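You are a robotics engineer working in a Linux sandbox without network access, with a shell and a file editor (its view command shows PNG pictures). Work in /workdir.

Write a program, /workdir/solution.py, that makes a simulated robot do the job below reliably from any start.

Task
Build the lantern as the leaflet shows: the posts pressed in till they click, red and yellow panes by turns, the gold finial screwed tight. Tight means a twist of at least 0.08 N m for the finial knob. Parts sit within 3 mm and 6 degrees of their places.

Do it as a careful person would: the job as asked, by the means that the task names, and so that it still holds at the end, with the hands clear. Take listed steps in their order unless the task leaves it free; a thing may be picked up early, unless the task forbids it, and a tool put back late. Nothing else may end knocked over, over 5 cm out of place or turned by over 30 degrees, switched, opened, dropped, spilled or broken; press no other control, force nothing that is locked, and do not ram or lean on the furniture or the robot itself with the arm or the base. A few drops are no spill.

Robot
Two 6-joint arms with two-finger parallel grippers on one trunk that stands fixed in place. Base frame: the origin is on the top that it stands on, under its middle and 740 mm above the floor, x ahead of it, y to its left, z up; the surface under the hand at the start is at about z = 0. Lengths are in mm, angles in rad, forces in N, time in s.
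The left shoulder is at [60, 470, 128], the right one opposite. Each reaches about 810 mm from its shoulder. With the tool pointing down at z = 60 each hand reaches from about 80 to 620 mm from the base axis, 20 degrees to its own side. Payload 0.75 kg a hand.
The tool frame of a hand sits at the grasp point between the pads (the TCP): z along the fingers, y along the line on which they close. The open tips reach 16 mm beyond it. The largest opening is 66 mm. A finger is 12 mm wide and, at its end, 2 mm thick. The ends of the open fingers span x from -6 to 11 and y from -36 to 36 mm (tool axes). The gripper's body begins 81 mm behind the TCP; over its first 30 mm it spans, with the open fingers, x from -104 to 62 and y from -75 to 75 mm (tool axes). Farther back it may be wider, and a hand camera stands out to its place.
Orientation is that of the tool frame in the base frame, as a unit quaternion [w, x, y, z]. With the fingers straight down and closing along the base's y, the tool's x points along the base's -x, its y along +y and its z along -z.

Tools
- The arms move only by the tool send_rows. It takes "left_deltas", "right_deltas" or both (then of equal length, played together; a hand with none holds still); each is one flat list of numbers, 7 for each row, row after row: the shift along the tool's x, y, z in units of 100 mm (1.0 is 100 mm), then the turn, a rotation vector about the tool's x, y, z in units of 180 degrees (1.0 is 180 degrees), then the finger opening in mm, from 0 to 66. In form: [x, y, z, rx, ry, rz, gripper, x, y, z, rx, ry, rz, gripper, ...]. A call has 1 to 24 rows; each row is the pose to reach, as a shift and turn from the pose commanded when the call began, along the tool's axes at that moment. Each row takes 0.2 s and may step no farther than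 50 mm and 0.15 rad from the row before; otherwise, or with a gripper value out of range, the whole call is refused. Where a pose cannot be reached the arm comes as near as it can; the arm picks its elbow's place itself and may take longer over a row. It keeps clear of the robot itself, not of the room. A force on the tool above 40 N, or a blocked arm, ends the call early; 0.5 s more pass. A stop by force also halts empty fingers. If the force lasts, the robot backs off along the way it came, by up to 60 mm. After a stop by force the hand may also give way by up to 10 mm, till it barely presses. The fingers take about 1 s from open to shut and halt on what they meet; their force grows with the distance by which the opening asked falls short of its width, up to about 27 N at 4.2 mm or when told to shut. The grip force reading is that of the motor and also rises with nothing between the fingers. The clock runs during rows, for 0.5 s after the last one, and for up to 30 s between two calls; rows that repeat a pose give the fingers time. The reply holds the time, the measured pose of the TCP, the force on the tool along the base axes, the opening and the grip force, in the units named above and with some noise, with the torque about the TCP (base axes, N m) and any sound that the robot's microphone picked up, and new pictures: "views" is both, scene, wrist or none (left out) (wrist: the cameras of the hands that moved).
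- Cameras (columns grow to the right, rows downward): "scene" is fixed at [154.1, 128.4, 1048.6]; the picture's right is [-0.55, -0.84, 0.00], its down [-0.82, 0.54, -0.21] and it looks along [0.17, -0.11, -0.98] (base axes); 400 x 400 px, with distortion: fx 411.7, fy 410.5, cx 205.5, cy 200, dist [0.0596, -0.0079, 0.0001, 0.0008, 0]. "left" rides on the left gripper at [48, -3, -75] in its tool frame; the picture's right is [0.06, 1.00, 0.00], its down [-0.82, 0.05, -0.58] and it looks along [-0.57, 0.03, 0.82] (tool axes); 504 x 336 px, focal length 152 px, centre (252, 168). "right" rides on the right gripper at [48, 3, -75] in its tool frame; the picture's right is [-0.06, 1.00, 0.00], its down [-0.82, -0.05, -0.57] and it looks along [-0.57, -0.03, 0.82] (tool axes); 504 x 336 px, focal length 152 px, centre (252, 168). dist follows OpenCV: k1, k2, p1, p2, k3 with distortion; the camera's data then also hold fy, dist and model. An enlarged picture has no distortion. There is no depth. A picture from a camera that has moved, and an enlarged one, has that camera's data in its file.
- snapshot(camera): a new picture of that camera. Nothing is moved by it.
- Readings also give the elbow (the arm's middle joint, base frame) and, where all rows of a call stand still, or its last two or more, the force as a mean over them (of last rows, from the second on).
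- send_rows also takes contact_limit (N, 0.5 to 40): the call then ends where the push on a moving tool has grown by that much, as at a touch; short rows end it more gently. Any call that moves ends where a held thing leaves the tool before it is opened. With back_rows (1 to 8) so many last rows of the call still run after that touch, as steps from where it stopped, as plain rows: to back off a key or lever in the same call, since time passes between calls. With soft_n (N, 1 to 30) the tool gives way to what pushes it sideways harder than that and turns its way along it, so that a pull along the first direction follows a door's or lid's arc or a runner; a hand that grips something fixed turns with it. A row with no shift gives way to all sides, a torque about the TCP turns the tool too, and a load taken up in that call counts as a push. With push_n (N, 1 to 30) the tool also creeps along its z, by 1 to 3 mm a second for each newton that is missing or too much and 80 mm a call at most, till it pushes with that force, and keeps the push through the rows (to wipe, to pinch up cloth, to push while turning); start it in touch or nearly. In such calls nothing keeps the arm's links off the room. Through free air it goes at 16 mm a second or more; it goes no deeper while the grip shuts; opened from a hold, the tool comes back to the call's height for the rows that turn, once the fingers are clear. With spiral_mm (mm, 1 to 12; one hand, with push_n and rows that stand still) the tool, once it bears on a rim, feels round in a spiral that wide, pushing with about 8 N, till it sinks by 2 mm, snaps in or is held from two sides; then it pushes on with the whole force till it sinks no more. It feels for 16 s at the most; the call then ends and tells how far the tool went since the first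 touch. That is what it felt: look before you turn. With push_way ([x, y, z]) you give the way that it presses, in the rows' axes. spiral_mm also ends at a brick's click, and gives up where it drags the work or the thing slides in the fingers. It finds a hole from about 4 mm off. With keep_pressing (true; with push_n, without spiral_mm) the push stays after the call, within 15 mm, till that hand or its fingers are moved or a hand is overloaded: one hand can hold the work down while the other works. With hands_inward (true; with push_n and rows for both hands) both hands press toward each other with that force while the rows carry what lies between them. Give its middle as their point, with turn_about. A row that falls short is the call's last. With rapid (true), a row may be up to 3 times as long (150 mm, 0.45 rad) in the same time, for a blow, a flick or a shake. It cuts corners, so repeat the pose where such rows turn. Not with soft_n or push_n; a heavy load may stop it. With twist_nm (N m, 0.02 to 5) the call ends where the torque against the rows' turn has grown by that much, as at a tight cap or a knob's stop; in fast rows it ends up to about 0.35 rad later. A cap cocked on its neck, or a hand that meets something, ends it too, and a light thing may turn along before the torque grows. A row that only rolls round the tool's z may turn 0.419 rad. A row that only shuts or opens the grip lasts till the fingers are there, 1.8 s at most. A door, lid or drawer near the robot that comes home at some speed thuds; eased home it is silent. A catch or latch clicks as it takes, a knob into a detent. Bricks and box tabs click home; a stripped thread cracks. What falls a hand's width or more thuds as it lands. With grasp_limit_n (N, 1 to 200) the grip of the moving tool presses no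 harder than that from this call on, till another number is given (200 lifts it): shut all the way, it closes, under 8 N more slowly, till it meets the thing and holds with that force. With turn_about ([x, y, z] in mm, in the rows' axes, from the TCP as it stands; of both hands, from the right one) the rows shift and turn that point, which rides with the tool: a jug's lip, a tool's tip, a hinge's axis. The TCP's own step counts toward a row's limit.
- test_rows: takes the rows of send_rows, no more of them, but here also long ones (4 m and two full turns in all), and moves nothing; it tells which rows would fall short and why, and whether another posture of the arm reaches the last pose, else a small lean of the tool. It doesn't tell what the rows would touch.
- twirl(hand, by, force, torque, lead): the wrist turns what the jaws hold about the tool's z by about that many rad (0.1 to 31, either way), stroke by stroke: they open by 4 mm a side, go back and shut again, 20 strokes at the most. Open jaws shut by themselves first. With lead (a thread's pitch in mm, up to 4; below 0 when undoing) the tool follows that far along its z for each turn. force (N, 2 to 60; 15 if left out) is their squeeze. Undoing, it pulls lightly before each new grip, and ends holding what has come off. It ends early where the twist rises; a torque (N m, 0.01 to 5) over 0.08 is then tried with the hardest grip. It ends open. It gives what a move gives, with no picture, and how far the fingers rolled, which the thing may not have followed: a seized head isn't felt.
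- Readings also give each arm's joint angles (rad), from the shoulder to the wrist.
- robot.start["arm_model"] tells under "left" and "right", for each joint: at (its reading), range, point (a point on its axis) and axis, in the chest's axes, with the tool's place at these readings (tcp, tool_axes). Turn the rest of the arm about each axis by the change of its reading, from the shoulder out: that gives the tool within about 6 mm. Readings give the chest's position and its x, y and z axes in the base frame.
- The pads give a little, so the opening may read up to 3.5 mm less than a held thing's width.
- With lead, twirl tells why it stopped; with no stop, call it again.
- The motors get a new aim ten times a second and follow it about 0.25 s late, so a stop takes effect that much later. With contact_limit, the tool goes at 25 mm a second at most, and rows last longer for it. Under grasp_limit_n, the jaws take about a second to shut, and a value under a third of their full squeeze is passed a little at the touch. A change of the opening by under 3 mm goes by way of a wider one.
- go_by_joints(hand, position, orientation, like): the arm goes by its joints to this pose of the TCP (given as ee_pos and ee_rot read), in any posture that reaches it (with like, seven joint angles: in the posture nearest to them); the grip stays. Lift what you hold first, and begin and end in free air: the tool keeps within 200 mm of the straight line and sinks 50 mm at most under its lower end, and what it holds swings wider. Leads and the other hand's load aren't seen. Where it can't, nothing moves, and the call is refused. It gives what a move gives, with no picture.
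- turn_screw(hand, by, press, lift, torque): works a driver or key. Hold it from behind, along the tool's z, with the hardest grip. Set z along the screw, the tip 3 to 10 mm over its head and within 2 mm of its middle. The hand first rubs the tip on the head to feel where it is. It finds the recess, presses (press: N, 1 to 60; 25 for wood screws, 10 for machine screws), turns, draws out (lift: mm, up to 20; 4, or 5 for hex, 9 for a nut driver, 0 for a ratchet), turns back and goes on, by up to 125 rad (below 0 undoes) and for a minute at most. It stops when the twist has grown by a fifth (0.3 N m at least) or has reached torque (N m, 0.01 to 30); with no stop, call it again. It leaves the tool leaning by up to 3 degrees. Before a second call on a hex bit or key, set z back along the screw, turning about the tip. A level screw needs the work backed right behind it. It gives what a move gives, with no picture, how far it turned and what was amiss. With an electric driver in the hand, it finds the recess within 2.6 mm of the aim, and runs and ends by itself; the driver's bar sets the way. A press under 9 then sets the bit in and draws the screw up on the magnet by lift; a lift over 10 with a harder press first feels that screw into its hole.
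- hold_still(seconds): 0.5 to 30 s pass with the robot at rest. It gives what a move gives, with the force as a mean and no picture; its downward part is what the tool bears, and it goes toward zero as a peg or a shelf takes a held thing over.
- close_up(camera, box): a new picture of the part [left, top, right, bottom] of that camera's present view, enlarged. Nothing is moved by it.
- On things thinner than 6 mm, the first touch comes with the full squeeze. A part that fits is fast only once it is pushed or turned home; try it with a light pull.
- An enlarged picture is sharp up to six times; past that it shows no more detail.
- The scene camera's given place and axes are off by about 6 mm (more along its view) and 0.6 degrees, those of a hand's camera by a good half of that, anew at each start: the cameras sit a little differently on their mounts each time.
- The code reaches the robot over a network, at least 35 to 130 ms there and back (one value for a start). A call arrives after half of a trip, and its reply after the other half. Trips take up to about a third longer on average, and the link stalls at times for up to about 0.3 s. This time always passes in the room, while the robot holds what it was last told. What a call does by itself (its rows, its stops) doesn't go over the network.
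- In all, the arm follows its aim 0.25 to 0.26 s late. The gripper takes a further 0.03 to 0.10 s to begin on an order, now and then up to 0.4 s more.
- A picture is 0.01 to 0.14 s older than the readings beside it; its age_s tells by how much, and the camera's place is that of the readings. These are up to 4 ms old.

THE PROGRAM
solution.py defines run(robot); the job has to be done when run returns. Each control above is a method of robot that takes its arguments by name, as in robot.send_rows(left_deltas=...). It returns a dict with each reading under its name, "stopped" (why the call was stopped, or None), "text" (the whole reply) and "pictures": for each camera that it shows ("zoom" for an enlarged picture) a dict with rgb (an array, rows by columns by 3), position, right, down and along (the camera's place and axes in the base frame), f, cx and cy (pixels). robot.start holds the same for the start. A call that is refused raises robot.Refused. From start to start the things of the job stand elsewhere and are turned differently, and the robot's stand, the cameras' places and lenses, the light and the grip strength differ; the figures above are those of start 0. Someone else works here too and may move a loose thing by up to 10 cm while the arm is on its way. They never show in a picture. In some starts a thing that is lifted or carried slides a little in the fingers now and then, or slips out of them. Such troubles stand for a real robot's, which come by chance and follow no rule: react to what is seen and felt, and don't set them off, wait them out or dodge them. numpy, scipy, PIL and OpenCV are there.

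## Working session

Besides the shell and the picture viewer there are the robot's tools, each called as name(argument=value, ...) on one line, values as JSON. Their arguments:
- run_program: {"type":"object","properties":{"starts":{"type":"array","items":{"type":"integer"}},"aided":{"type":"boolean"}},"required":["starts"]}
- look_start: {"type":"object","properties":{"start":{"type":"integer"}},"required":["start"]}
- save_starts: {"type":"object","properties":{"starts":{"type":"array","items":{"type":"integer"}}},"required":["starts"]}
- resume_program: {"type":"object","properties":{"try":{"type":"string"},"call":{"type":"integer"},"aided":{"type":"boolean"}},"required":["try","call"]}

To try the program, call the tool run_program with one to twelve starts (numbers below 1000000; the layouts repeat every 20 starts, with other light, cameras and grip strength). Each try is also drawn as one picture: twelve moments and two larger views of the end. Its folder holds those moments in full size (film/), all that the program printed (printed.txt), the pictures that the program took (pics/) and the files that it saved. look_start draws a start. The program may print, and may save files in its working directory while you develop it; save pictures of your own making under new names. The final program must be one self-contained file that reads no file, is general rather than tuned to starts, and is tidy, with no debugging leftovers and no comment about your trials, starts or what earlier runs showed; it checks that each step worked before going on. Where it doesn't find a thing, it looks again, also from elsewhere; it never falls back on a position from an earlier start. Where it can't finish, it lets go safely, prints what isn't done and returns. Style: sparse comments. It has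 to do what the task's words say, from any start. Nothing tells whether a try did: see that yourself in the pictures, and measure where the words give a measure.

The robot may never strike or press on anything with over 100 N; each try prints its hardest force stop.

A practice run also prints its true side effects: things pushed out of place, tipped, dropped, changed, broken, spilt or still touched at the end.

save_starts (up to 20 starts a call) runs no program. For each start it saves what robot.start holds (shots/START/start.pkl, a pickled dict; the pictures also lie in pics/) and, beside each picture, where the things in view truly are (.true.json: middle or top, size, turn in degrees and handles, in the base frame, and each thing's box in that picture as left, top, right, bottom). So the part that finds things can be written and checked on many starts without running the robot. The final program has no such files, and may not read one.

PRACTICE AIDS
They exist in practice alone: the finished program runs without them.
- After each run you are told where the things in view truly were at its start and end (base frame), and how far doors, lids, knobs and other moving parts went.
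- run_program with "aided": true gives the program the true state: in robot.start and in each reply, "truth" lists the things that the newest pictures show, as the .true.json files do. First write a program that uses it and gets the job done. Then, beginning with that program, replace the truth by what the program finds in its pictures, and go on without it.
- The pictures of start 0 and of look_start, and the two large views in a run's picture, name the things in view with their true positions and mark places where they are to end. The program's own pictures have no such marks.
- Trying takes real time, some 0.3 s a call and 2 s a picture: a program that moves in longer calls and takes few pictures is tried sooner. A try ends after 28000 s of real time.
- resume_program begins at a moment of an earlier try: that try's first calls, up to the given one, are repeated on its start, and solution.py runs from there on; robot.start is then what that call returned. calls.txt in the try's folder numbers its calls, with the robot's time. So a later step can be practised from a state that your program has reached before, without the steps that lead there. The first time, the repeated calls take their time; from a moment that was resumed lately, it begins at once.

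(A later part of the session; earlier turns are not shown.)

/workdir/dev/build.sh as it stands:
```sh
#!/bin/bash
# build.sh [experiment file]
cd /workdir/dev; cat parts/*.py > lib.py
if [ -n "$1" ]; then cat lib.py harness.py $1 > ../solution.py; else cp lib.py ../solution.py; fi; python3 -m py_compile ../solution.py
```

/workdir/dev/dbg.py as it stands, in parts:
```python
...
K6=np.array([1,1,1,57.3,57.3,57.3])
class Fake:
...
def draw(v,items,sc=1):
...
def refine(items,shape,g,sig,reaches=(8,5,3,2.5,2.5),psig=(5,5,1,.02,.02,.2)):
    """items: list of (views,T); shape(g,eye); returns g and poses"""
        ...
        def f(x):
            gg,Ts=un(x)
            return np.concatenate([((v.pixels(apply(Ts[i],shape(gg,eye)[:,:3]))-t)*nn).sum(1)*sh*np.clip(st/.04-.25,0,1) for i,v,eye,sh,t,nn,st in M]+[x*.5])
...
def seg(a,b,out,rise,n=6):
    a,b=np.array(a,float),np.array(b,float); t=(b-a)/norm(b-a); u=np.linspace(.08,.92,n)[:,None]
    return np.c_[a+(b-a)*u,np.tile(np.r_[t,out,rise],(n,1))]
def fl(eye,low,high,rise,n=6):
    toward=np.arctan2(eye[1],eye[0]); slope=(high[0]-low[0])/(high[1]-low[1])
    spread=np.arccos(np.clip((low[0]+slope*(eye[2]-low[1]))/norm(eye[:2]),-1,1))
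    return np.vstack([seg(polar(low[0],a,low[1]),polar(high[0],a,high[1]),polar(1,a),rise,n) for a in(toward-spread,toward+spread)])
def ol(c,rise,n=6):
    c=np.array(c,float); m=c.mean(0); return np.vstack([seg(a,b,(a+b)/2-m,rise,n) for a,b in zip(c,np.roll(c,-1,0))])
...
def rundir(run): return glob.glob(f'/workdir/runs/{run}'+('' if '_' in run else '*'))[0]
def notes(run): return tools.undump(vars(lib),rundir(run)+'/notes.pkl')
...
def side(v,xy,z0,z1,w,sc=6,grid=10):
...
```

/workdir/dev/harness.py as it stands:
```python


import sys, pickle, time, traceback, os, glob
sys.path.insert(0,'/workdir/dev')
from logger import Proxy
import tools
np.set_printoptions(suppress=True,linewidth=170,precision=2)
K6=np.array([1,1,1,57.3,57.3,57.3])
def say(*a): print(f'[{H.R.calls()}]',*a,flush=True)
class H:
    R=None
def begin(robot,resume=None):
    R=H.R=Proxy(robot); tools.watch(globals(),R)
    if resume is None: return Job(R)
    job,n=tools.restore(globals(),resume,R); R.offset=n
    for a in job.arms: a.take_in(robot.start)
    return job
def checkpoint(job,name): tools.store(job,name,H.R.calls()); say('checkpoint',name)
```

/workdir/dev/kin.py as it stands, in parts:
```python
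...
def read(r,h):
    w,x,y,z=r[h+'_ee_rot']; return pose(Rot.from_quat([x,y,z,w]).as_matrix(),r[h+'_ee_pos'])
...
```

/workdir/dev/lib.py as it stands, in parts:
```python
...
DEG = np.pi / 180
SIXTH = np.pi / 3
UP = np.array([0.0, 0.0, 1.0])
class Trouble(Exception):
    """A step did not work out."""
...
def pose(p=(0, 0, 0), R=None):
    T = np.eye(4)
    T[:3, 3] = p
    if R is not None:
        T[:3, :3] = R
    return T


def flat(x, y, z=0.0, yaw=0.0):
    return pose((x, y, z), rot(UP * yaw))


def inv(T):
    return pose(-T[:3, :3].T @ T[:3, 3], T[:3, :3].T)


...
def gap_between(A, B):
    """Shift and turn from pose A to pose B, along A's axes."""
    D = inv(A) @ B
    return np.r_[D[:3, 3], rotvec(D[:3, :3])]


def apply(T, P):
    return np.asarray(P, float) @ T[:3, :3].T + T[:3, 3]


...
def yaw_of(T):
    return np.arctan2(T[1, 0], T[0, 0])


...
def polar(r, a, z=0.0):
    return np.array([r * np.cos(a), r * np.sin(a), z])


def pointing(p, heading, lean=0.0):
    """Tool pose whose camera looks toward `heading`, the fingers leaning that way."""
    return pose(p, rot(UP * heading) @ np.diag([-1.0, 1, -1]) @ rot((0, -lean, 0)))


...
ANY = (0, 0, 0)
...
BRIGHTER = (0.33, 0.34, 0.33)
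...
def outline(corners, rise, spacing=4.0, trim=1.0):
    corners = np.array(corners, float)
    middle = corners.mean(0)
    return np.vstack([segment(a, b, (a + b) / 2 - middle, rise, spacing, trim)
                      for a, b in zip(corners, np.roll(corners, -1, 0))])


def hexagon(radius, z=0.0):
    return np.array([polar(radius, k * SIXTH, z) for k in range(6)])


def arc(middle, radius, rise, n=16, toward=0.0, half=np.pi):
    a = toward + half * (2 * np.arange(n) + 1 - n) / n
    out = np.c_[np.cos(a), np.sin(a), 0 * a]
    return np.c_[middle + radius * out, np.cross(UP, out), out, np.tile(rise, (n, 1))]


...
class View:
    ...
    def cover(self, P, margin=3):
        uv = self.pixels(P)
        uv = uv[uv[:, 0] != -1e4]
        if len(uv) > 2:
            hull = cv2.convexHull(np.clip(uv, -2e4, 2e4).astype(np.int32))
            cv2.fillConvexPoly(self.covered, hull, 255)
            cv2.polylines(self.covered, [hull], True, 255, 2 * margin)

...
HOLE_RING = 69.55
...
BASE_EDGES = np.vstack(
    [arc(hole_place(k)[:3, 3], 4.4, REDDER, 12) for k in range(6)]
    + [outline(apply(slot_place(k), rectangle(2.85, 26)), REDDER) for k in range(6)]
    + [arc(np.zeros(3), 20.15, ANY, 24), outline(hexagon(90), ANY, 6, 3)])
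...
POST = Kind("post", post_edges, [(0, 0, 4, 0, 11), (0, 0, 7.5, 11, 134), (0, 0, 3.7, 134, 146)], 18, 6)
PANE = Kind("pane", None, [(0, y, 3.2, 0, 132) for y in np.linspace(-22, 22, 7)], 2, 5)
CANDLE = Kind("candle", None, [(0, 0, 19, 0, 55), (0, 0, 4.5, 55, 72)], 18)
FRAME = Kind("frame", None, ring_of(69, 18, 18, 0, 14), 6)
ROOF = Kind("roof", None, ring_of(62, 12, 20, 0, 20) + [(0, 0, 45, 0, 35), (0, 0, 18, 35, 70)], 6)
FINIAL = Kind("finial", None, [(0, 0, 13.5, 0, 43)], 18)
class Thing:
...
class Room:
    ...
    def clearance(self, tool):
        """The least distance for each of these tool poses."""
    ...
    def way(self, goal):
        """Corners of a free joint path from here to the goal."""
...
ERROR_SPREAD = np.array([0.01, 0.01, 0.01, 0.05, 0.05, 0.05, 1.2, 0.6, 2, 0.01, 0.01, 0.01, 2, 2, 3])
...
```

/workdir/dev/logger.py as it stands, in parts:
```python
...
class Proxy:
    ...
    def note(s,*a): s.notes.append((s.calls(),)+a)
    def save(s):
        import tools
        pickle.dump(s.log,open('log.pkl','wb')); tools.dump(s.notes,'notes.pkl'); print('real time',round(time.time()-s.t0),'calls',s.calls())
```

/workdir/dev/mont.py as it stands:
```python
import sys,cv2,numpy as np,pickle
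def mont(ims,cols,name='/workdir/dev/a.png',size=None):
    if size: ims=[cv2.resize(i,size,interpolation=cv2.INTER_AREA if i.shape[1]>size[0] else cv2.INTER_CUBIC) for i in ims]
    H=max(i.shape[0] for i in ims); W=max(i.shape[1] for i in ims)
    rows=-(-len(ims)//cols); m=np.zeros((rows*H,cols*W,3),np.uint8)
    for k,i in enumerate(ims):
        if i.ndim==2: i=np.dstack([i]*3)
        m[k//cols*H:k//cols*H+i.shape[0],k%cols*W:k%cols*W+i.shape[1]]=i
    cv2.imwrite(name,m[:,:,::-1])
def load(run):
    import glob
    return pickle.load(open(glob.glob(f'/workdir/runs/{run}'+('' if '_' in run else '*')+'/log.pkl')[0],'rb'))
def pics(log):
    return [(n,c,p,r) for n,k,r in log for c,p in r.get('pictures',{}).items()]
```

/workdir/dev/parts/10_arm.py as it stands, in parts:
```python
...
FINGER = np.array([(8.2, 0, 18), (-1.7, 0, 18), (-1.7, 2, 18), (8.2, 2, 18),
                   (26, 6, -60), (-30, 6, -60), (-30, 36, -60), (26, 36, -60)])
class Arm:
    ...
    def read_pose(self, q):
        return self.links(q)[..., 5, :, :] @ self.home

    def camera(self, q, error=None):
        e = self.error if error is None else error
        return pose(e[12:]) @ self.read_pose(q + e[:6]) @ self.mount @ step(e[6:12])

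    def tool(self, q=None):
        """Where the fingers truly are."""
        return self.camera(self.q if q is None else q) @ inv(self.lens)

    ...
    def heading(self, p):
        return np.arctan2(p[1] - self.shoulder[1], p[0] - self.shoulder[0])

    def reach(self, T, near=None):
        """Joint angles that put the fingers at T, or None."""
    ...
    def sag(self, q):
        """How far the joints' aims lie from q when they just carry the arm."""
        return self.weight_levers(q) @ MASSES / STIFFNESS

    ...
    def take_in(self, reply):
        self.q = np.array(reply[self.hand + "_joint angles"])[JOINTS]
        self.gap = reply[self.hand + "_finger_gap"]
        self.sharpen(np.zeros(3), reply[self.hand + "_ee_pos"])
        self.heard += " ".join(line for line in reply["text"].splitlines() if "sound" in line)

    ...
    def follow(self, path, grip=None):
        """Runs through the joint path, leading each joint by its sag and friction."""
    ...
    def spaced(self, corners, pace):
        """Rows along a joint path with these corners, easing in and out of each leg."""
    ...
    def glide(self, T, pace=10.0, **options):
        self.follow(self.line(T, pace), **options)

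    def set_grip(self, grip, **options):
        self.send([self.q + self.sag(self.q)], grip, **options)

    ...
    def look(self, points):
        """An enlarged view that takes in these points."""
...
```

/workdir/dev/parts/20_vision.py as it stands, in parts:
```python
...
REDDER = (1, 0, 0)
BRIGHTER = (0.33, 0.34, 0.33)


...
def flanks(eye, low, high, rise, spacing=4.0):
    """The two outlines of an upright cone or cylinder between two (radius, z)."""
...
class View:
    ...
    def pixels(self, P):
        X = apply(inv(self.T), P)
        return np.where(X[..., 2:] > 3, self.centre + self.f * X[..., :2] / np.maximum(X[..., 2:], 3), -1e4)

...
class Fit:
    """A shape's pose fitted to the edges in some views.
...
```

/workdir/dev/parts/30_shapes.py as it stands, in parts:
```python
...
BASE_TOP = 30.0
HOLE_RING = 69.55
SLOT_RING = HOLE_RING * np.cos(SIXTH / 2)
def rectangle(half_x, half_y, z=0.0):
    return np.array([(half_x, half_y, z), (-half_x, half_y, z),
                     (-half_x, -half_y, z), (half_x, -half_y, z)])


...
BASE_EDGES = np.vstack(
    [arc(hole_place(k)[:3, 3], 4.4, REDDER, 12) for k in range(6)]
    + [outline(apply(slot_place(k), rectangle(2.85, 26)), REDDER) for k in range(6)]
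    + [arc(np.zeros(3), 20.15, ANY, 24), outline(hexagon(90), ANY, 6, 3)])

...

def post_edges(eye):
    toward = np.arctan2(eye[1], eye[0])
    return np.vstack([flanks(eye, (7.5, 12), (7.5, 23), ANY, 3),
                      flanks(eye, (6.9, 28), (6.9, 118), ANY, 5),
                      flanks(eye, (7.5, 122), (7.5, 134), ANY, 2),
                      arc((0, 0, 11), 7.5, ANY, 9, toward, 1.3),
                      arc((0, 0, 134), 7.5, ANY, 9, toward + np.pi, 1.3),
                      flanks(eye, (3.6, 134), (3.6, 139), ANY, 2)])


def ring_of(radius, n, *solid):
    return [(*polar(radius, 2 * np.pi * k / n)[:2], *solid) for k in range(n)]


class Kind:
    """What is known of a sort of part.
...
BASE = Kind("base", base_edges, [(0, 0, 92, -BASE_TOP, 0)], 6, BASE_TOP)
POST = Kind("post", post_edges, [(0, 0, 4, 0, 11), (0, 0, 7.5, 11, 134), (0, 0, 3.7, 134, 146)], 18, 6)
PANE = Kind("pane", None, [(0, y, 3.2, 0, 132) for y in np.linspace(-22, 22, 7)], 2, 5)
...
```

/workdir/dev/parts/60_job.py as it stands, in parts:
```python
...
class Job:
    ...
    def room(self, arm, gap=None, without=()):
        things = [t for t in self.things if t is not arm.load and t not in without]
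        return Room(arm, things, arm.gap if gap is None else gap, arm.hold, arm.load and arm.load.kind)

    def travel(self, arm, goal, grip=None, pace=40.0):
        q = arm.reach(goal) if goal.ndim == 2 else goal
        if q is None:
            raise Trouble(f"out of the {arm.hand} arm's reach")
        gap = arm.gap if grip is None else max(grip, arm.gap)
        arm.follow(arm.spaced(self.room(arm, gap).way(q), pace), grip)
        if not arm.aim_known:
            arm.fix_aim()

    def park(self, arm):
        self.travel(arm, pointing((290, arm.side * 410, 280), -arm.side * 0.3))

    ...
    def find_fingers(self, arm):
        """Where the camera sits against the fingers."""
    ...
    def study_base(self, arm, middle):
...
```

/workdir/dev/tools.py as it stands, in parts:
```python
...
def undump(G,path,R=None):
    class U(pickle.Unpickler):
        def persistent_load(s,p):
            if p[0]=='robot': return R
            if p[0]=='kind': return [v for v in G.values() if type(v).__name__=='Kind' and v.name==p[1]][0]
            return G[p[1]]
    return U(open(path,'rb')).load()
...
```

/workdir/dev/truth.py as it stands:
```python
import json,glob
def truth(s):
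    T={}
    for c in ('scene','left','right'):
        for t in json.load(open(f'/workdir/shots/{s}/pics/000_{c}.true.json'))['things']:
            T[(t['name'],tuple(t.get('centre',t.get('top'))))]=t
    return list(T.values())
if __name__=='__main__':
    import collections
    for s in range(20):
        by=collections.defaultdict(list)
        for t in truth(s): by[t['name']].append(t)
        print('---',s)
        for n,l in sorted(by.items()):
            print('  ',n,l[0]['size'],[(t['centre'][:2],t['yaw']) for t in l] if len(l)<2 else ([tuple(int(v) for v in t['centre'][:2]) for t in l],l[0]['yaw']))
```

View /workdir/dev/a.png

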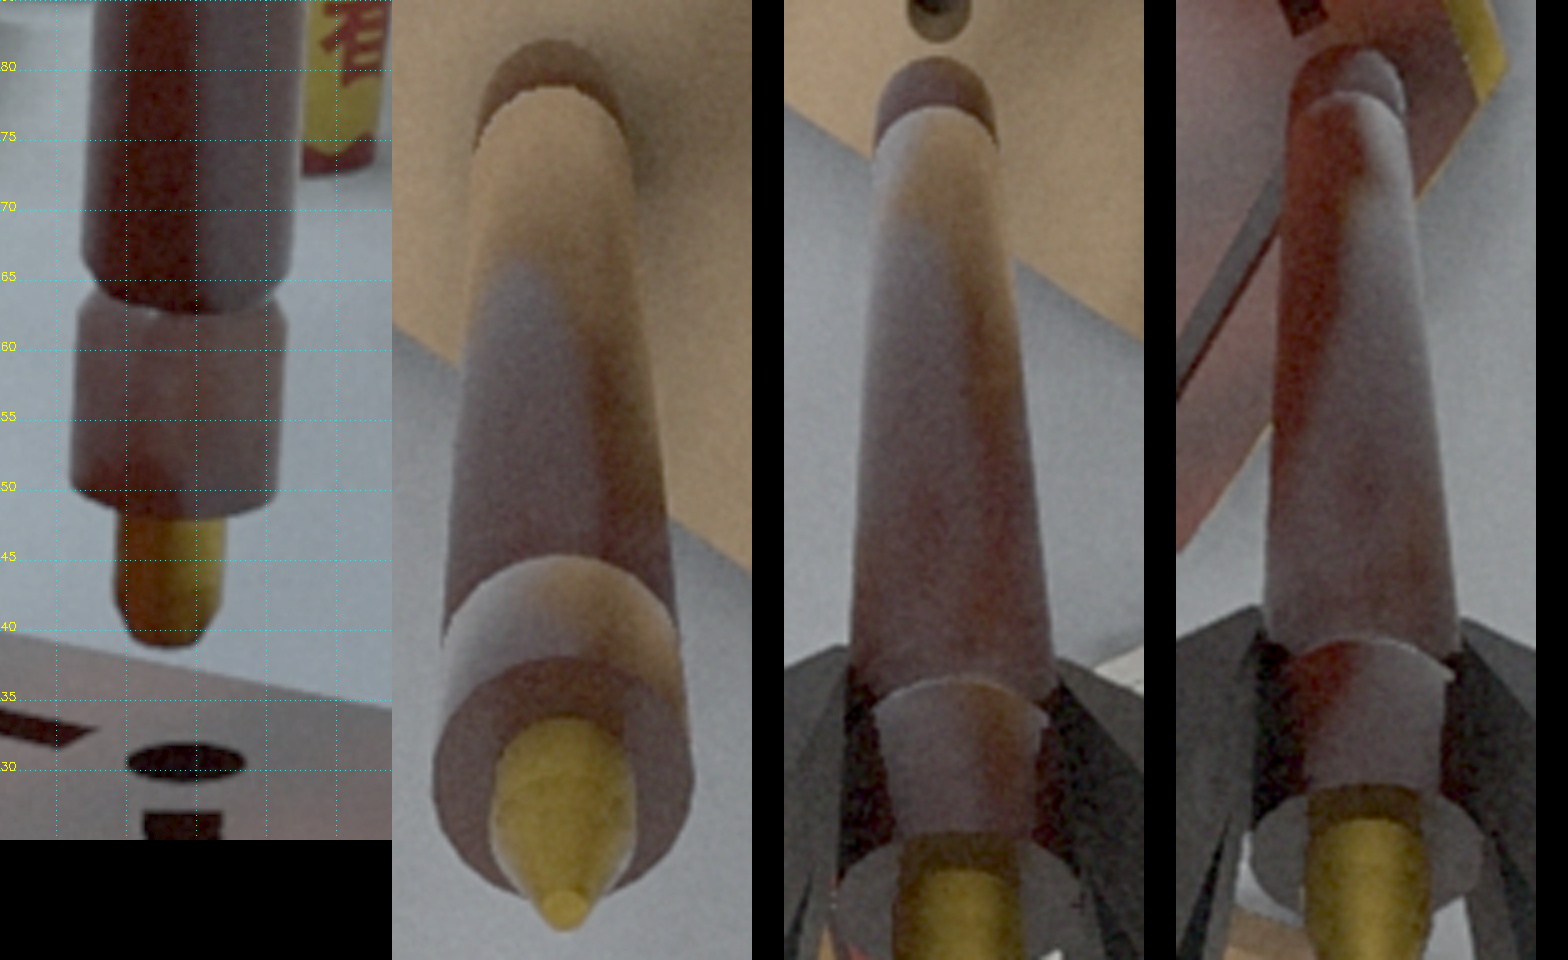

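```bash
cd /workdir/dev; cat > e12.py <<'EOF'
from dbg import *
from truth import truth
D=pickle.load(open('cal.pkl','rb')); V,B=D['005_start5']; T=truth(5)
by=lambda t:[v for v in V if v.tag==t]
def tr(n,s=5):
    t=[t for t in truth(s) if t['name']==n][0]; return flat(*t['centre'][:2],0,t['yaw']*DEG)
for d,(VV,_) in D.items():
    for v in VV:
        for s in(1,-1): v.cover(apply(v.tool,(FINGER+(0,v.gap/2,0))*(1,s,1)),8)
DARK=-np.array(BRIGHTER); BLUER=(0,-.5,.5); ims=[]
def post(g,eye):
    zb,zc,zt,rp,zp,rt=g; t=np.arctan2(eye[1],eye[0])
    return np.vstack([fl(eye,(7.5,28),(7.5,116),BRIGHTER,16),fl(eye,(7.5,122),(7.5,134),ANY,4),arc((0,0,10),7.5,BRIGHTER,9,t,1.2),arc((0,0,zb),7.5,DARK,9,t,1.2),arc((0,0,zc),7.5,DARK,9,t,1.2),
      arc((0,0,134),7.5,ANY,7,t,1),arc((0,0,134),7.5,ANY,4,t+2.2,.5),arc((0,0,134),7.5,ANY,4,t-2.2,.5),arc((0,0,134),rp,BLUER,6,t,1.2),fl(eye,(rp,134),(rp,zp),BLUER,3),fl(eye,(rp,zp),(rt,zt),BLUER,5),arc((0,0,zt),rt,BLUER,3,t+np.pi,1)])
N=notes('009'); F=[n for n in N if n[1]=='fit' and n[0] in(47,49)]
items=[([n[3][0]],flat(*(n[6]@[0,0,134,1])[:2],6)) for n in F]+[(by('posttop')+by('post'),flat(474,186,11))]
g,Ts=refine(items,post,[27,121,146,3.7,139.5,1.1],[1,1,.3,.3,1,.5],(12,8,5,3,2.5),(5,5,5,.03,.03,.001)); print('post',g,[gap_between(i[1],t)*K6 for i,t in zip(items,Ts)])
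ims+=[draw(v,[(lambda e:post(g,e),t)]) for (vv,_),t in zip(items,Ts) for v in vv][:3]
def candle(g,eye):
    h,ri=g; t=np.arctan2(eye[1],eye[0])
    return np.vstack([fl(eye,(19,2),(19,h),ANY,10),arc((0,0,0),19,ANY,10,t,1.2),arc((0,0,h),19,ANY,24),arc((0,0,h),ri,ANY,24),fl(eye,(4,62),(1,72),BLUER,4)])
items=[(by('candle'),tr('electric candle')@pose((0,0,3))),([v for v in D['006_start1'][0] if v.tag=='far' and v.hand=='right'][1:],tr('electric candle',1))]
g,Ts=refine(items,candle,[55,16.7],[2,1],(12,8,5,3,2.5),(5,5,3,.01,.01,.001)); print('candle',g,[gap_between(i[1],t)*K6 for i,t in zip(items,Ts)])
ims+=[draw(v,[(lambda e:candle(g,e),t)]) for (vv,_),t in zip(items,Ts) for v in vv]
def frame(g,eye):
    Ro,Ri,rh,h=g; E=[arc(polar(HOLE_RING,k*SIXTH,14),rh,ANY,10) for k in range(6)]
    for k in range(6):
        n=polar(1,(k+.5)*SIXTH); z=0 if eye@n>78 else 14
        E.append(seg(polar(Ro,k*SIXTH,z),polar(Ro,(k+1)*SIXTH,z),n,BRIGHTER,10))
        z=0 if eye@n<48 else 14
        E.append(seg(polar(Ri,k*SIXTH,z),polar(Ri,(k+1)*SIXTH,z),-n,BRIGHTER,7))
    return np.vstack(E)
items=[(by('frame'),tr('lantern frame'))]+[([v for v in D[f'006_start{s}'][0] if v.tag=='near' and v.hand=='left'],tr('lantern frame',s)) for s in(0,1,3,11)]
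g,Ts=refine(items,frame,[90,55,4.4,14],[2,3,1,1],(14,10,8,5,3,2.5),(5,5,5,.01,.01,.1)); print('frame',g,*[gap_between(i[1],t)*K6 for i,t in zip(items,Ts)],sep='\n')
ims+=[draw(v,[(lambda e:frame(g,e),t)]) for (vv,_),t in zip(items,Ts) for v in vv][:2]
items=[(by('roof'),tr('lantern roof'))]+[([v for v in D[f'006_start{s}'][0] if v.tag=='near' and v.hand=='right'],tr('lantern roof',s)) for s in(0,1,3,11)]
def roof(g,eye): return np.vstack([ol(hexagon(g[0],g[1]),(-.5,0,.5),10),ol(hexagon(g[2],g[3]),ANY,4)])
g,Ts=refine(items,roof,[84,3,19,58],[1,2,3,4],(14,10,8,5,3,2.5),(5,5,3,.01,.01,.1)); print('roof',g,*[gap_between(i[1],t)*K6 for i,t in zip(items,Ts)],sep='\n')
ims+=[draw(v,[(lambda e:roof(g,e),t)]) for (vv,_),t in zip(items,Ts) for v in vv][:2]
mont(ims,3)
EOF
python3 e12.py
```

```text
post [ 25.99 121.24 146.41   3.92 139.07   1.33] [array([-1.15,  0.2 ,  1.91, -0.04,  0.27, -0.  ]), array([-0.37, -0.46,  3.01, -0.2 ,  0.17,  0.  ]), array([ 9.3 , -2.07, -1.63,  0.15, -0.28, -0.  ])]
candle [54.86 19.01] [array([-5.77, -4.17, -0.47,  0.48, -0.58,  0.  ]), array([ 2.72,  3.15, -3.62, -0.29,  0.2 ,  0.  ])]
frame
[91.86 53.32  5.06 14.  ]
[ 2.53  9.5  -0.39  0.17 -0.26 -0.18]
[-5.37 -3.43 -2.28  0.05  0.4  -0.09]
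[-2.06  4.75 -2.75 -0.2   0.02 -0.26]
[-3.36  0.34 -3.91 -0.08  0.3   0.2 ]
[ 2.99  1.19 -3.21 -0.57  0.45  0.7 ]
roof
[87.62  4.9  16.78 53.84]
[ 0.09 -8.36  4.93  0.04 -0.24  0.46]
[-6.06 -1.    0.34  0.06 -0.07 -0.37]
[-1.71 -6.47  0.22  0.08 -0.12 -0.38]
[-1.84  0.94  0.21 -0.01 -0.03  0.8 ]
[-2.54  2.63 -1.45  0.16  0.11  0.99]
```

View /workdir/dev/a.png

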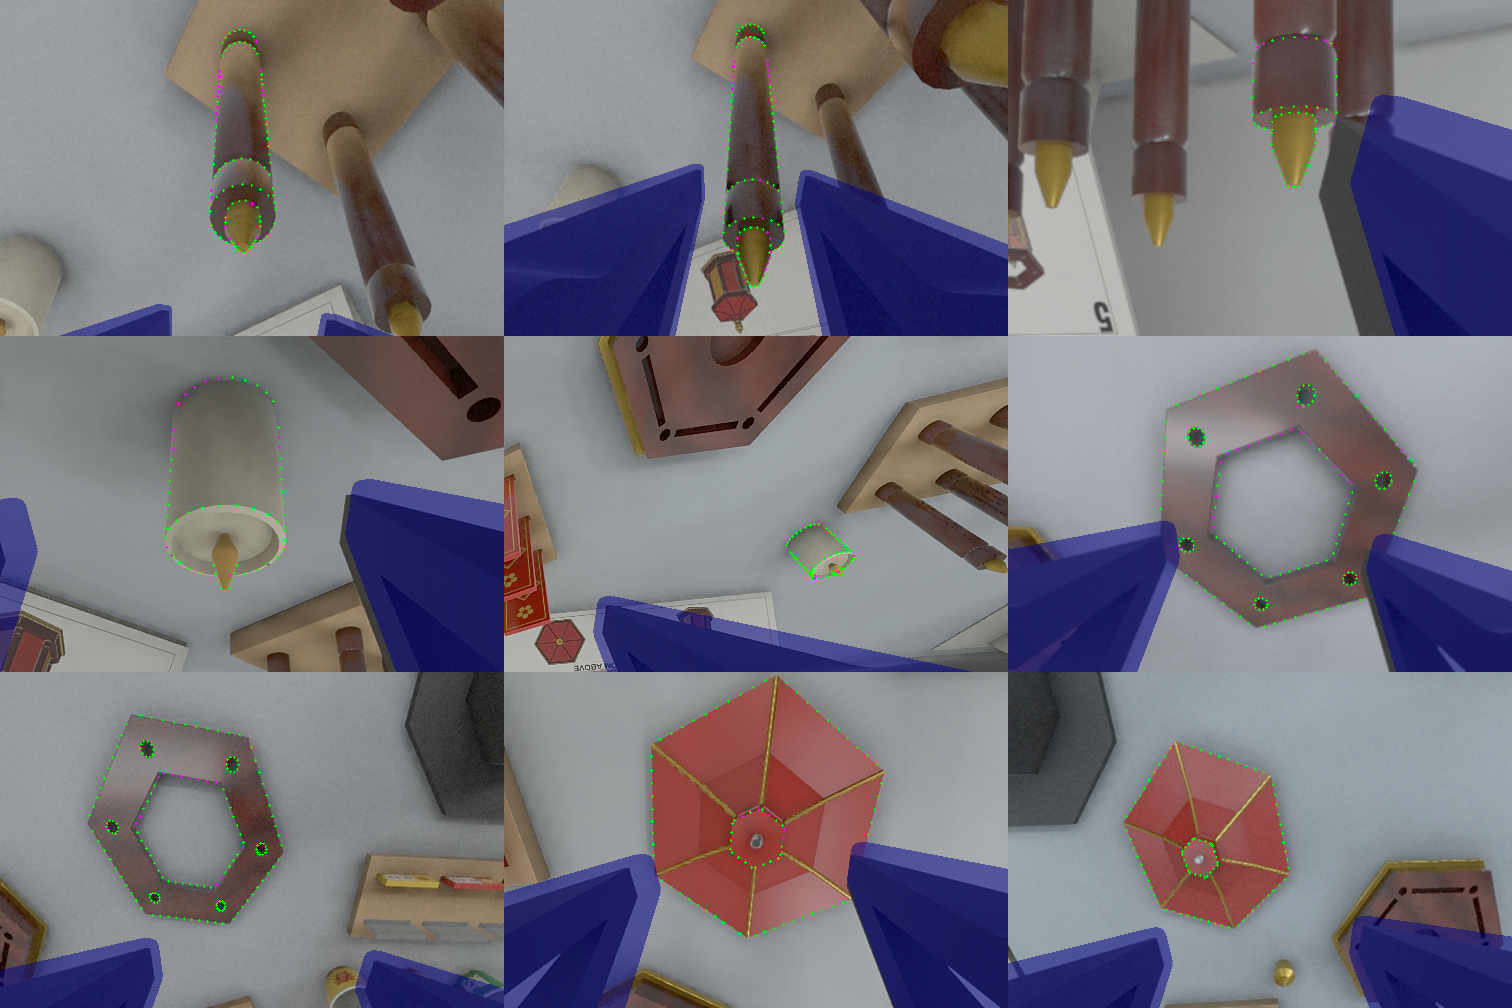

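```bash
cd /workdir/dev; cat > e13.py <<'EOF'
from dbg import *
N=notes('009'); L=load('009'); job,n=tools.undump(vars(lib),rundir('009')+'/cp_cal.pkl')
F=[n for n in N if n[1]=='fit' and n[2]=='base_edges' and n[0]<45]
for a in job.arms:
    S=[(n[3][0],inv(n[3][0].T)@n[6]) for n in F if n[3][0].arm==a.hand]
    mean=np.r_[np.zeros(6),gap_between(a.mount,a.lens)[:3],np.zeros(6)]
    for free in(0,1):
        def mis(x):
            e=mean+x[:15]*ERROR_SPREAD; B=flat(280+x[15],-70+x[16],30,30*DEG+x[17]); out=[x[:15],x[15:]*1e-3]
            for v,C in S:
                C=C.copy(); C[:3,3]*=1+x[18]*free; T=a.camera(v.q,e)@C; T=T@flat(0,0,0,-SIXTH*round((yaw_of(T)-30*DEG)/SIXTH)); out.append(gap_between(B,T)/(0.3, 0.3, 0.5, 0.003, 0.003, 0.002))
            return np.concatenate(out)
        o=least_squares(mis,np.zeros(19)); print(a.hand,'scale',1+o.x[18],'cost',o.cost,o.x[:15],(o.fun[19:].reshape(-1,6)*(0.3, 0.3, 0.5, 0.003, 0.003, 0.002)*K6).std(0))
# base outline ratios
def base(g,eye):
    Ro,Rg,zg=g; E=[BASE_EDGES[:-len(outline(hexagon(90),ANY,6,3))]]
    for k in range(6):
        n=polar(1,(k+.5)*SIXTH)
        E.append(seg(polar(Ro,k*SIXTH,0),polar(Ro,(k+1)*SIXTH,0),n,ANY,10))
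        if eye@n>110: E.append(seg(polar(Rg,k*SIXTH,zg),polar(Rg,(k+1)*SIXTH,zg),n,(0,-.5,.5),10))
    return np.vstack(E)
items=[([n[3][0]],n[6]) for n in F]
g,Ts=refine(items,base,[90,95,-30],[2,3,.1],(8,5,3,2.5),(1,1,1,.01,.01,.01)); print(g)
mont([draw(v,[(lambda e:base(g,e),t)]) for (vv,_),t in zip(items,Ts) for v in vv][:6],3)
EOF
python3 e13.py
```

```text
left scale 1.0 cost 14.298544758304834 [ 0.    0.92 -0.3  -1.25  0.61 -0.1  -0.18  1.43 -2.05 -0.1   0.26  0.35 -0.   -0.    1.37] [0.26 0.24 0.23 0.06 0.06 0.06]
left scale 0.9805502439422923 cost 7.42197996176443 [ 0.    1.05 -1.1  -1.25  0.74 -0.14 -0.16  0.27 -0.63 -0.05  0.27  0.3  -0.   -0.    0.07] [0.2  0.15 0.16 0.06 0.05 0.05]
right scale 1.0 cost 20.35722070201885 [ 0.    0.33  0.29 -0.43  0.53 -0.47  0.32  2.33 -3.36 -0.69 -0.06 -0.32 -0.    0.    0.87] [0.33 0.19 0.24 0.1  0.07 0.06]
right scale 0.9791244425023934 cost 7.430754366835597 [-0.   -0.02  0.16 -0.42  0.62 -0.48  0.32 -0.53 -0.82 -0.58 -0.07 -0.31  0.    0.    0.13] [0.13 0.22 0.19 0.1  0.07 0.04]
[ 89.96  96.08 -29.36]
```

View /workdir/dev/a.png

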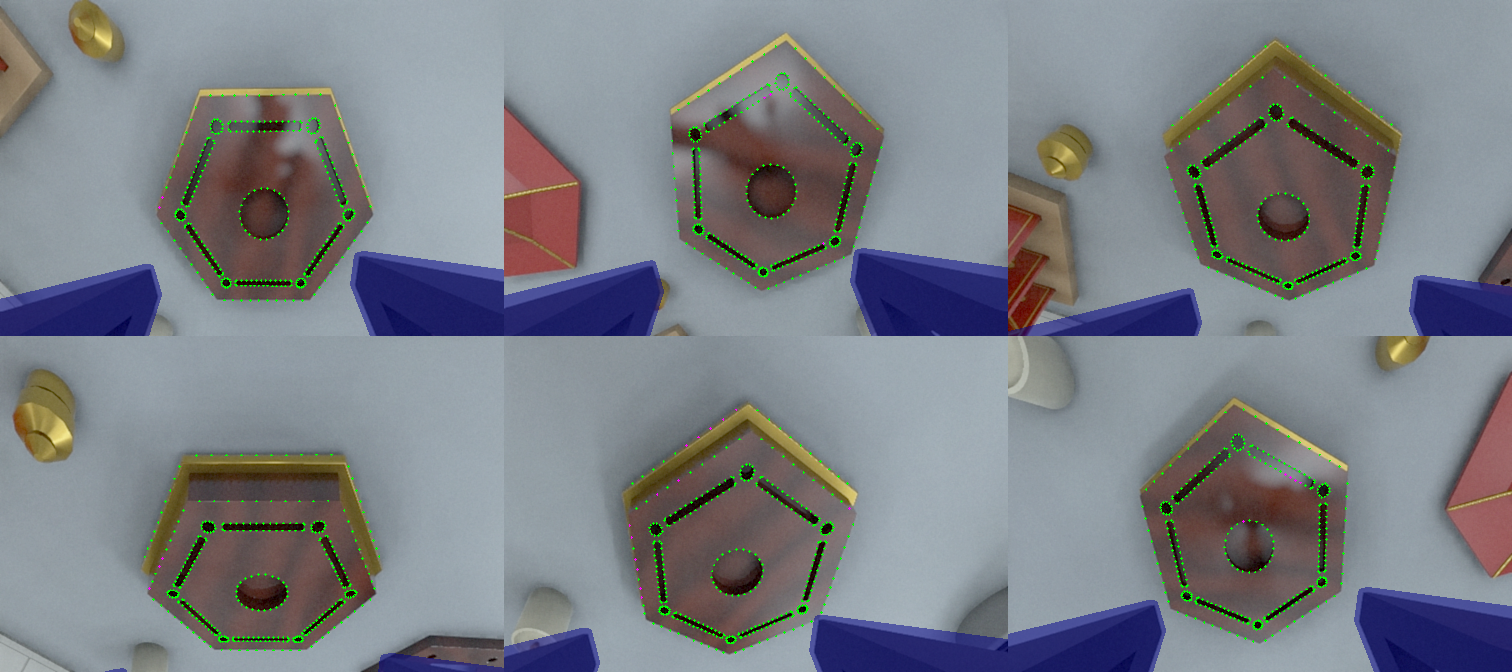

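```bash
cd /workdir/dev; python3 - <<'EOF'
p='parts/30_shapes.py'; s=open(p).read()
s=s.replace("HOLE_RING = 69.55","HOLE_RING = 68.0").replace("4.4, REDDER","4.3, REDDER").replace("rectangle(2.85, 26)","rectangle(2.8, 25.45)").replace("20.15, ANY","19.7, ANY").replace("hexagon(90), ANY","hexagon(88), ANY")
a=s.index("def post_edges"); b=s.index("def ring_of")
s=s[:a]+'''def post_edges(eye):
    near = np.arctan2(eye[1], eye[0])
    return np.vstack([flanks(eye, (7.5, 28), (7.5, 116), BRIGHTER, 5),
                      flanks(eye, (7.5, 122), (7.5, 134), ANY, 3),
                      arc((0, 0, 10), 7.5, BRIGHTER, 9, near, 1.2),
                      arc((0, 0, 26.5), 7.5, DARKER, 9, near, 1.2),
                      arc((0, 0, 121.2), 7.5, DARKER, 9, near, 1.2),
                      arc((0, 0, 134), 7.5, ANY, 16, near, 2.4),
                      arc((0, 0, 134), 3.95, BLUER, 6, near, 1.2),
                      flanks(eye, (3.95, 134), (3.95, 139), BLUER, 1.5),
                      flanks(eye, (3.95, 139), (1.3, 146), BLUER, 1.5),
                      arc((0, 0, 146), 1.3, BLUER, 3, near + np.pi, 1.0)])


'''+s[b:]
s=s.replace("(0, 0, 4, 0, 11), (0, 0, 7.5, 11, 134), (0, 0, 3.7, 134, 146)], 18, 6)","(0, 0, 4, 0, 10), (0, 0, 7.5, 10, 134), (0, 0, 4, 134, 146)], 18, 6.5)")
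open(p,'w').write(s)
p='parts/20_vision.py'; s=open(p).read()
s=s.replace("BRIGHTER = (0.33, 0.34, 0.33)\n","BLUER = (0, -0.5, 0.5)\nBRIGHTER = (0.33, 0.34, 0.33)\nDARKER = (-0.33, -0.34, -0.33)\n")
open(p,'w').write(s)
EOF
./build.sh; cat > e14.py <<'EOF'
from dbg import *
N=notes('009'); job,n=tools.undump(vars(lib),rundir('009')+'/cp_cal.pkl')
F=[n for n in N if n[1]=='fit' and n[2]=='base_edges' and n[0]<45]
V=[]
for n in F:
    v=n[3][0]; f=Fit([v],base_edges,n[6],(9,9,9,.05,.05,.05),4); T=f.T@flat(0,0,0,-SIXTH*round((yaw_of(f.T)-30*DEG)/SIXTH)); v.T=flat(280.5,-70,30,30*DEG)@inv(T)@v.T; V.append(v)
    print(v.T[:3,3],v.pixels(np.array([326,-220,20.])),v.pixels(np.array([451,-21,30.])))
mont([side(V[i],(326,-220),-15,60,22,9,5) for i in(3,2,11,12)],4)
EOF
python3 e14.py
```

```text
[ 255.11 -116.44  293.37] [89.69 37.72] [144.72 343.8 ]
[233.25 -49.8  291.93] [152.21 299.88] [376.24 331.4 ]
[ 136.13 -125.18  266.03] [ 55.68 161.74] [248.7 350.4]
[ 160.64 -286.52  238.25] [39.48 92.69] [145.86 340.24]
[ 312.32 -224.43  266.23] [154.76 -96.99] [ 34.49 288.95]
[ 323.83 -102.11  292.96] [393.72  -8.34] [ 3.81 15.67]
[279.48 -75.98 300.37] [412.99 205.4 ] [ 242.41 -144.1 ]
[ 204.89 -165.16  275.08] [50.64 78.98] [173.74 353.29]
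[239.22   9.9  272.91] [212.64 354.89] [431.08 249.82]
[213.84 -60.01 273.7 ] [ 37.31 169.95] [218.46 354.98]
[176.07  40.13 250.72] [169.8  320.76] [391.86 310.53]
[184.02 147.93 226.14] [224.29 345.38] [453.19 271.69]
[263.96  82.27 253.48] [277.22 353.8 ] [515.09 146.89]
[310.33  -9.51 270.44] [419.57 254.41] [ 359.17 -136.11]
[279.69 -64.95 288.71] [444.64  40.48] [104.93 -22.41]
[210.82  26.26 260.8 ] [187.28 345.88] [409.51 277.35]
```

View /workdir/dev/a.png

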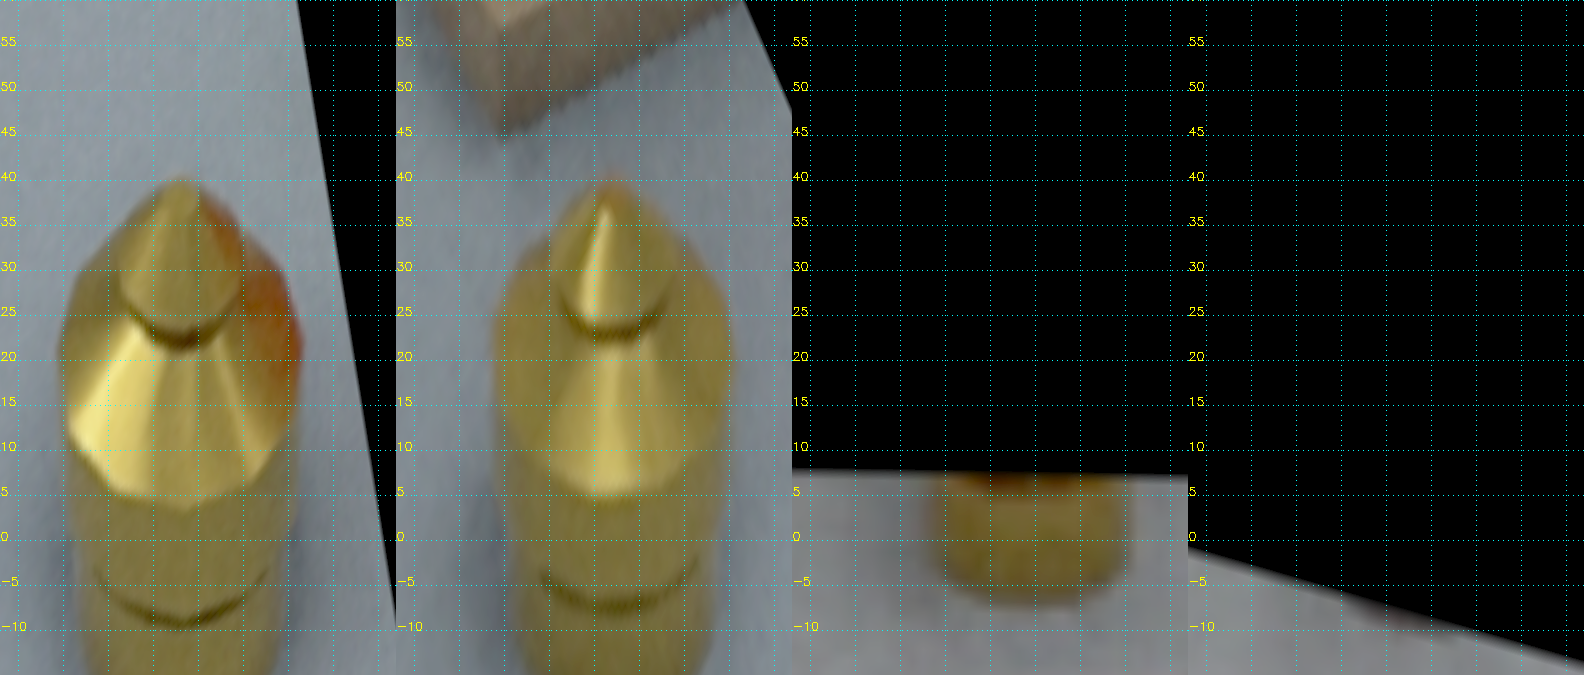

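```bash
cd /workdir/dev; python3 - <<'EOF'
p='parts/60_job.py'; s=open(p).read()
s=s.replace('''        arm.follow(arm.spaced(self.room(arm, gap).way(q), pace), grip)
''','''        room = self.room(arm, gap)
        if room.clearance(arm.tool(q)) < 0:
            raise Trouble(f"no room for the {arm.hand} hand")
        arm.follow(arm.spaced(room.way(q), pace), grip)
''')
open(p,'w').write(s)
EOF
cat > xc.py <<'EOF'
from truth import truth
def from_truth(job,s):
    for t in truth(s)+([dict(name='yellow pane',centre=[398,-345],yaw=-86)] if s==0 else []):
        x,y=t['centre'][:2]; yaw=t['yaw']*DEG
        k={'lantern post':POST,'red pane':PANE,'yellow pane':PANE,'electric candle':CANDLE,'lantern frame':FRAME,'lantern roof':ROOF,'finial knob':FINIAL}.get(t['name'])
        if k: job.things.append(Thing(k,flat(x,y,k.rest,yaw+(np.pi/2 if k is PANE else 0)),t['name'].split()[0]))
def setup(job,s):
    for a in job.arms:
        a.glide(pose(UP*max(0,250-a.tool()[2,3]))@a.tool(),30) if a.tool()[2,3]<230 else 0
        job.travel(a,pointing((290,a.side*410,280),-a.side*.3),44)
        job.find_fingers(a); say(a.hand,gap_between(a.mount,a.lens)*K6)
        a.set_grip(66)
    for a in job.arms[::-1]:
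        job.study_base(a,np.array([280.,-70,30])); say(a.hand,a.error*np.r_[[57.3]*6,K6,1,1,1],job.base.T[:3,3])
        job.park(a)
    from_truth(job,s)
    checkpoint(job,'cal')
def sideview(job,b,p,tag,half=30,dist=90,leans=(65,55,45),heads=(0,15,-15,30,-30,50,-50,75,-75),height=0):
    for lean in leans:
        for h in heads:
            T=pointing(p+UP*height,b.heading(p)+h*DEG,lean*DEG)@pose((25,0,-dist)); q=b.reach(T)
            if q is not None and job.room(b).clearance(T)>14:
                job.travel(b,q); v=b.look(p+half*np.array([(1,1,1),(-1,-1,1),(1,-1,-1),(-1,1,-1)])); H.R.note('side',tag,v,p); return v
    say('no side view',tag)
def one(job,k): return [t for t in job.things if t.kind is k][0]
EOF
cat xc.py > x5.py; cat >> x5.py <<'EOF'
def run(robot):
    job=begin(robot)
    try:
        setup(job,0)
        a,b=job.arms
        sideview(job,b,one(job,FINIAL).T[:3,3]+UP*22,'finial',25,60)
        sideview(job,a,one(job,CANDLE).T[:3,3]+UP*36,'candle',36,60); job.park(a)
        sideview(job,b,one(job,ROOF).T[:3,3]+UP*40,'roof',70,130,heads=(0,-20,-40,-60,20,40,60,80,100,120))
        job.travel(b,pointing((270,-190,200),b.heading((270,-190,0)),0))
        job.travel(a,pointing((330,20,200),a.heading((330,20,0)),15*DEG))
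        rng=np.random.default_rng(1)
        tri=np.r_[np.arange(0,16,1.5),np.arange(15,-16,-1.5),np.arange(-15,16,1.5),np.arange(15,0,-1.5)]
        seq=[np.zeros(6)]*14+[np.array([1,1.3,1.3,1,1,1])*t for t in tri]+[np.zeros(6)]*4
        for k in range(24): seq+=[rng.uniform(-1,1,6)*(7,14,14,8,8,7)]*2
        c={x.hand:x.q+x.sag(x.q) for x in job.arms}; q0={x.hand:x.q.copy() for x in job.arms}
        for u in seq:
            kw={}
            for x in job.arms:
                T=x.read_pose(c[x.hand]+u/1000); d=gap_between(x.aim,T); x.aim=T; kw[x.hand+'_deltas']=[*(d[:3]/100),*(d[3:]/np.pi),66.]
            r=H.R.send_rows(**kw)
            for x in job.arms: x.take_in(r)
            H.R.note('st',u,[(x.q-q0[x.hand])*1000 for x in job.arms],r['time'])
    except Exception: traceback.print_exc()
    finally: H.R.save()
EOF
./build.sh x5.py
```

```text
(no output)
```

run_program(starts=[0])

```text
start 0: the program ran to its end; ended at 122 s after 56 calls; force stops 0; side effects: none; picture: runs/010_start0/film.png
truly, at the start (base frame, mm): electric candle middle [451.0, -21.0, 36.0], turned -78.0 degrees; red pane middle [397.0, -265.0, 71.0], turned -86.0 degrees; red pane middle [438.0, -262.0, 71.0], turned -86.0 degrees; yellow pane middle [443.0, -342.0, 71.0], turned -86.0 degrees; red pane middle [483.0, -260.0, 71.0], turned -86.0 degrees; yellow pane middle [488.0, -339.0, 71.0], turned -86.0 degrees; lantern frame middle [191.0, 188.0, 7.0], turned -35.0 degrees; lantern roof middle [187.0, -296.0, 35.0], turned 13.0 degrees; lantern post middle [404.0, 239.0, 79.0], turned 110.0 degrees; lantern post middle [422.0, 190.0, 79.0], turned 110.0 degrees; lantern post middle [440.0, 142.0, 79.0], turned 110.0 degrees; lantern post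 middle [453.0, 257.0, 79.0], turned 110.0 degrees; lantern post middle [471.0, 208.0, 79.0], turned 110.0 degrees; lantern post middle [489.0, 160.0, 79.0], turned 110.0 degrees; finial knob middle [326.0, -220.0, 22.0], turned 84.0 degrees; post holder middle [447.0, 199.0, 9.0], turned -70.0 degrees
truly, at the end (base frame, mm): electric candle middle [451.0, -21.0, 36.0], turned -78.0 degrees; red pane middle [397.0, -265.0, 71.0], turned -86.0 degrees; yellow pane middle [399.0, -345.0, 71.0], turned -86.0 degrees; red pane middle [438.0, -262.0, 71.0], turned -86.0 degrees; yellow pane middle [443.0, -342.0, 71.0], turned -86.0 degrees; red pane middle [483.0, -260.0, 71.0], turned -86.0 degrees; yellow pane middle [488.0, -339.0, 71.0], turned -86.0 degrees; lantern frame middle [191.0, 188.0, 7.0], turned -35.0 degrees; lantern roof middle [157.0, -234.0, 35.0], turned 13.0 degrees; lantern post middle [404.0, 239.0, 79.0], turned 110.0 degrees; lantern post middle [422.0, 190.0, 79.0], turned 110.0 degrees; lantern post middle [440.0, 142.0, 79.0], turned 110.0 degrees; lantern post middle [453.0, 257.0, 79.0], turned 110.0 degrees; lantern post middle [471.0, 208.0, 79.0], turned 110.0 degrees; lantern post middle [489.0, 160.0, 79.0], turned 110.0 degrees; finial knob middle [326.0, -220.0, 22.0], turned 84.0 degrees
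[4] left [-3.02 -4.11  8.91 -0.   -0.    0.  ]
[8] right [-0.43  5.25  0.63  0.   -0.    0.  ]
[26] right [ 0.   -0.05  0.09 -1.23  1.82 -1.47 -0.16  4.76 -0.5  -0.31 -0.02 -0.14 -0.    0.    0.32] [280.21 -71.92  30.  ]
[44] left [ 1.15  0.55 -0.53 -3.6   2.07 -0.41 -3.05 -3.89  8.14 -0.03  0.16  0.15  0.6  -3.8  -0.24] [280.21 -71.92  30.  ]
[45] checkpoint cal
Traceback (most recent call last):
  File "solution.py", line 219, in call
    reply = getattr(self.robot, tool)(**arguments)
  File "/workdir/dev/logger.py", line 8, in g
    r=f(**k); s.log.append((n+':'+s.tag,k,r)); return r
Refused: row 1 steps farther than a row can; nothing moved

During handling of the above exception, another exception occurred:

Traceback (most recent call last):
  File "solution.py", line 870, in run
    sideview(job,b,one(job,ROOF).T[:3,3]+UP*40,'roof',70,130,heads=(0,-20,-40,-60,20,40,60,80,100,120))
    ~~~~~~~~^^^^^^^^^^^^^^^^^^^^^^^^^^^^^^^^^^^^^^^^^^^^^^^^^^^^^^^^^^^^^^^^^^^^^^^^^^^^^^^^^^^^^^^^^^^
  File "solution.py", line 860, in sideview
    job.travel(b,q); v=b.look(p+half*np.array([(1,1,1),(-1,-1,1),(1,-1,-1),(-1,1,-1)])); H.R.note('side',tag,v,p); return v
    ~~~~~~~~~~^^^^^
  File "solution.py", line 746, in travel
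    arm.follow(arm.spaced(room.way(q), pace), grip)
    ~~~~~~~~~~^^^^^^^^^^^^^^^^^^^^^^^^^^^^^^^^^^^^^
  File "solution.py", line 264, in follow
    self.send(aims + [aims[-1]] * 2 + [path[-1] + self.sag(path[-1])], grip)
    ~~~~~~~~~^^^^^^^^^^^^^^^^^^^^^^^^^^^^^^^^^^^^^^^^^^^^^^^^^^^^^^^^^^^^^^^
  File "solution.py", line 250, in send
    reply = self.call("send_rows", **{self.hand + "_deltas": deltas}, **options)
  File "solution.py", line 221, in call
    raise Trouble(f"{tool} refused: {refusal}")
<run_path>.Trouble: send_rows refused: row 1 steps farther than a row can; nothing moved
real time 111 calls 55
```

```bash
cd /workdir/dev; python3 - <<'EOF'
from dbg import *
L=load('010')
for i,(n,k,r) in enumerate(L):
    if i>44 or 'reach' in r['text'] or r.get('stopped'): print(i,n,[len(v)//7 for kk,v in k.items() if 'delt' in kk],[l for l in r['text'].splitlines() if 'reach' in l or 'stop' in l or 'short' in l],r.get('right_joint angles'))
N=notes('010'); S=[n for n in N if n[1]=='side']
mont([side(S[0][3],(326,-220),-8,50,20,14,5),side(S[1][3],(451,-21),-12,80,28,9,5)],2); print([s[3].T[:3,3] for s in S])
EOF
```

```text
45 send_rows: [18] [] [0.255, -0.38, 0.0, 1.775, 0.023, 1.712, -0.019]
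46 send_rows: [24] [] [0.272, -0.058, 0.0, 2.578, 1.417, 0.616, -2.166]
47 send_rows: [2] [] [0.272, -0.058, 0.0, 2.578, 1.422, 0.616, -2.173]
48 close_up: [] [] None
49 send_rows: [24] [] [0.272, -0.058, 0.0, 2.58, 1.424, 0.616, -2.173]
50 send_rows: [5] [] [0.272, -0.058, 0.0, 2.58, 1.424, 0.616, -2.173]
51 close_up: [] [] None
52 send_rows: [24] [] [0.272, -0.059, 0.0, 2.58, 1.426, 0.616, -2.173]
53 send_rows: [5] [] [0.272, -0.059, 0.0, 2.58, 1.426, 0.616, -2.173]
54 send_rows: [24] [] [0.909, -0.565, 0.0, 2.55, 0.323, 1.271, 0.01]
55 send_rows: [24] ["right hand out of reach, approached as far as the arm can: row 4 (row 4: the arm would meet the robot's body; short by 9.0 mm and 0.087 rad)"] [1.094, -0.499, 0.0, 2.562, 0.216, 1.292, 0.323]
[array([ 281.54, -358.22,   68.57]), array([332.28,  59.21,  48.35])]
```

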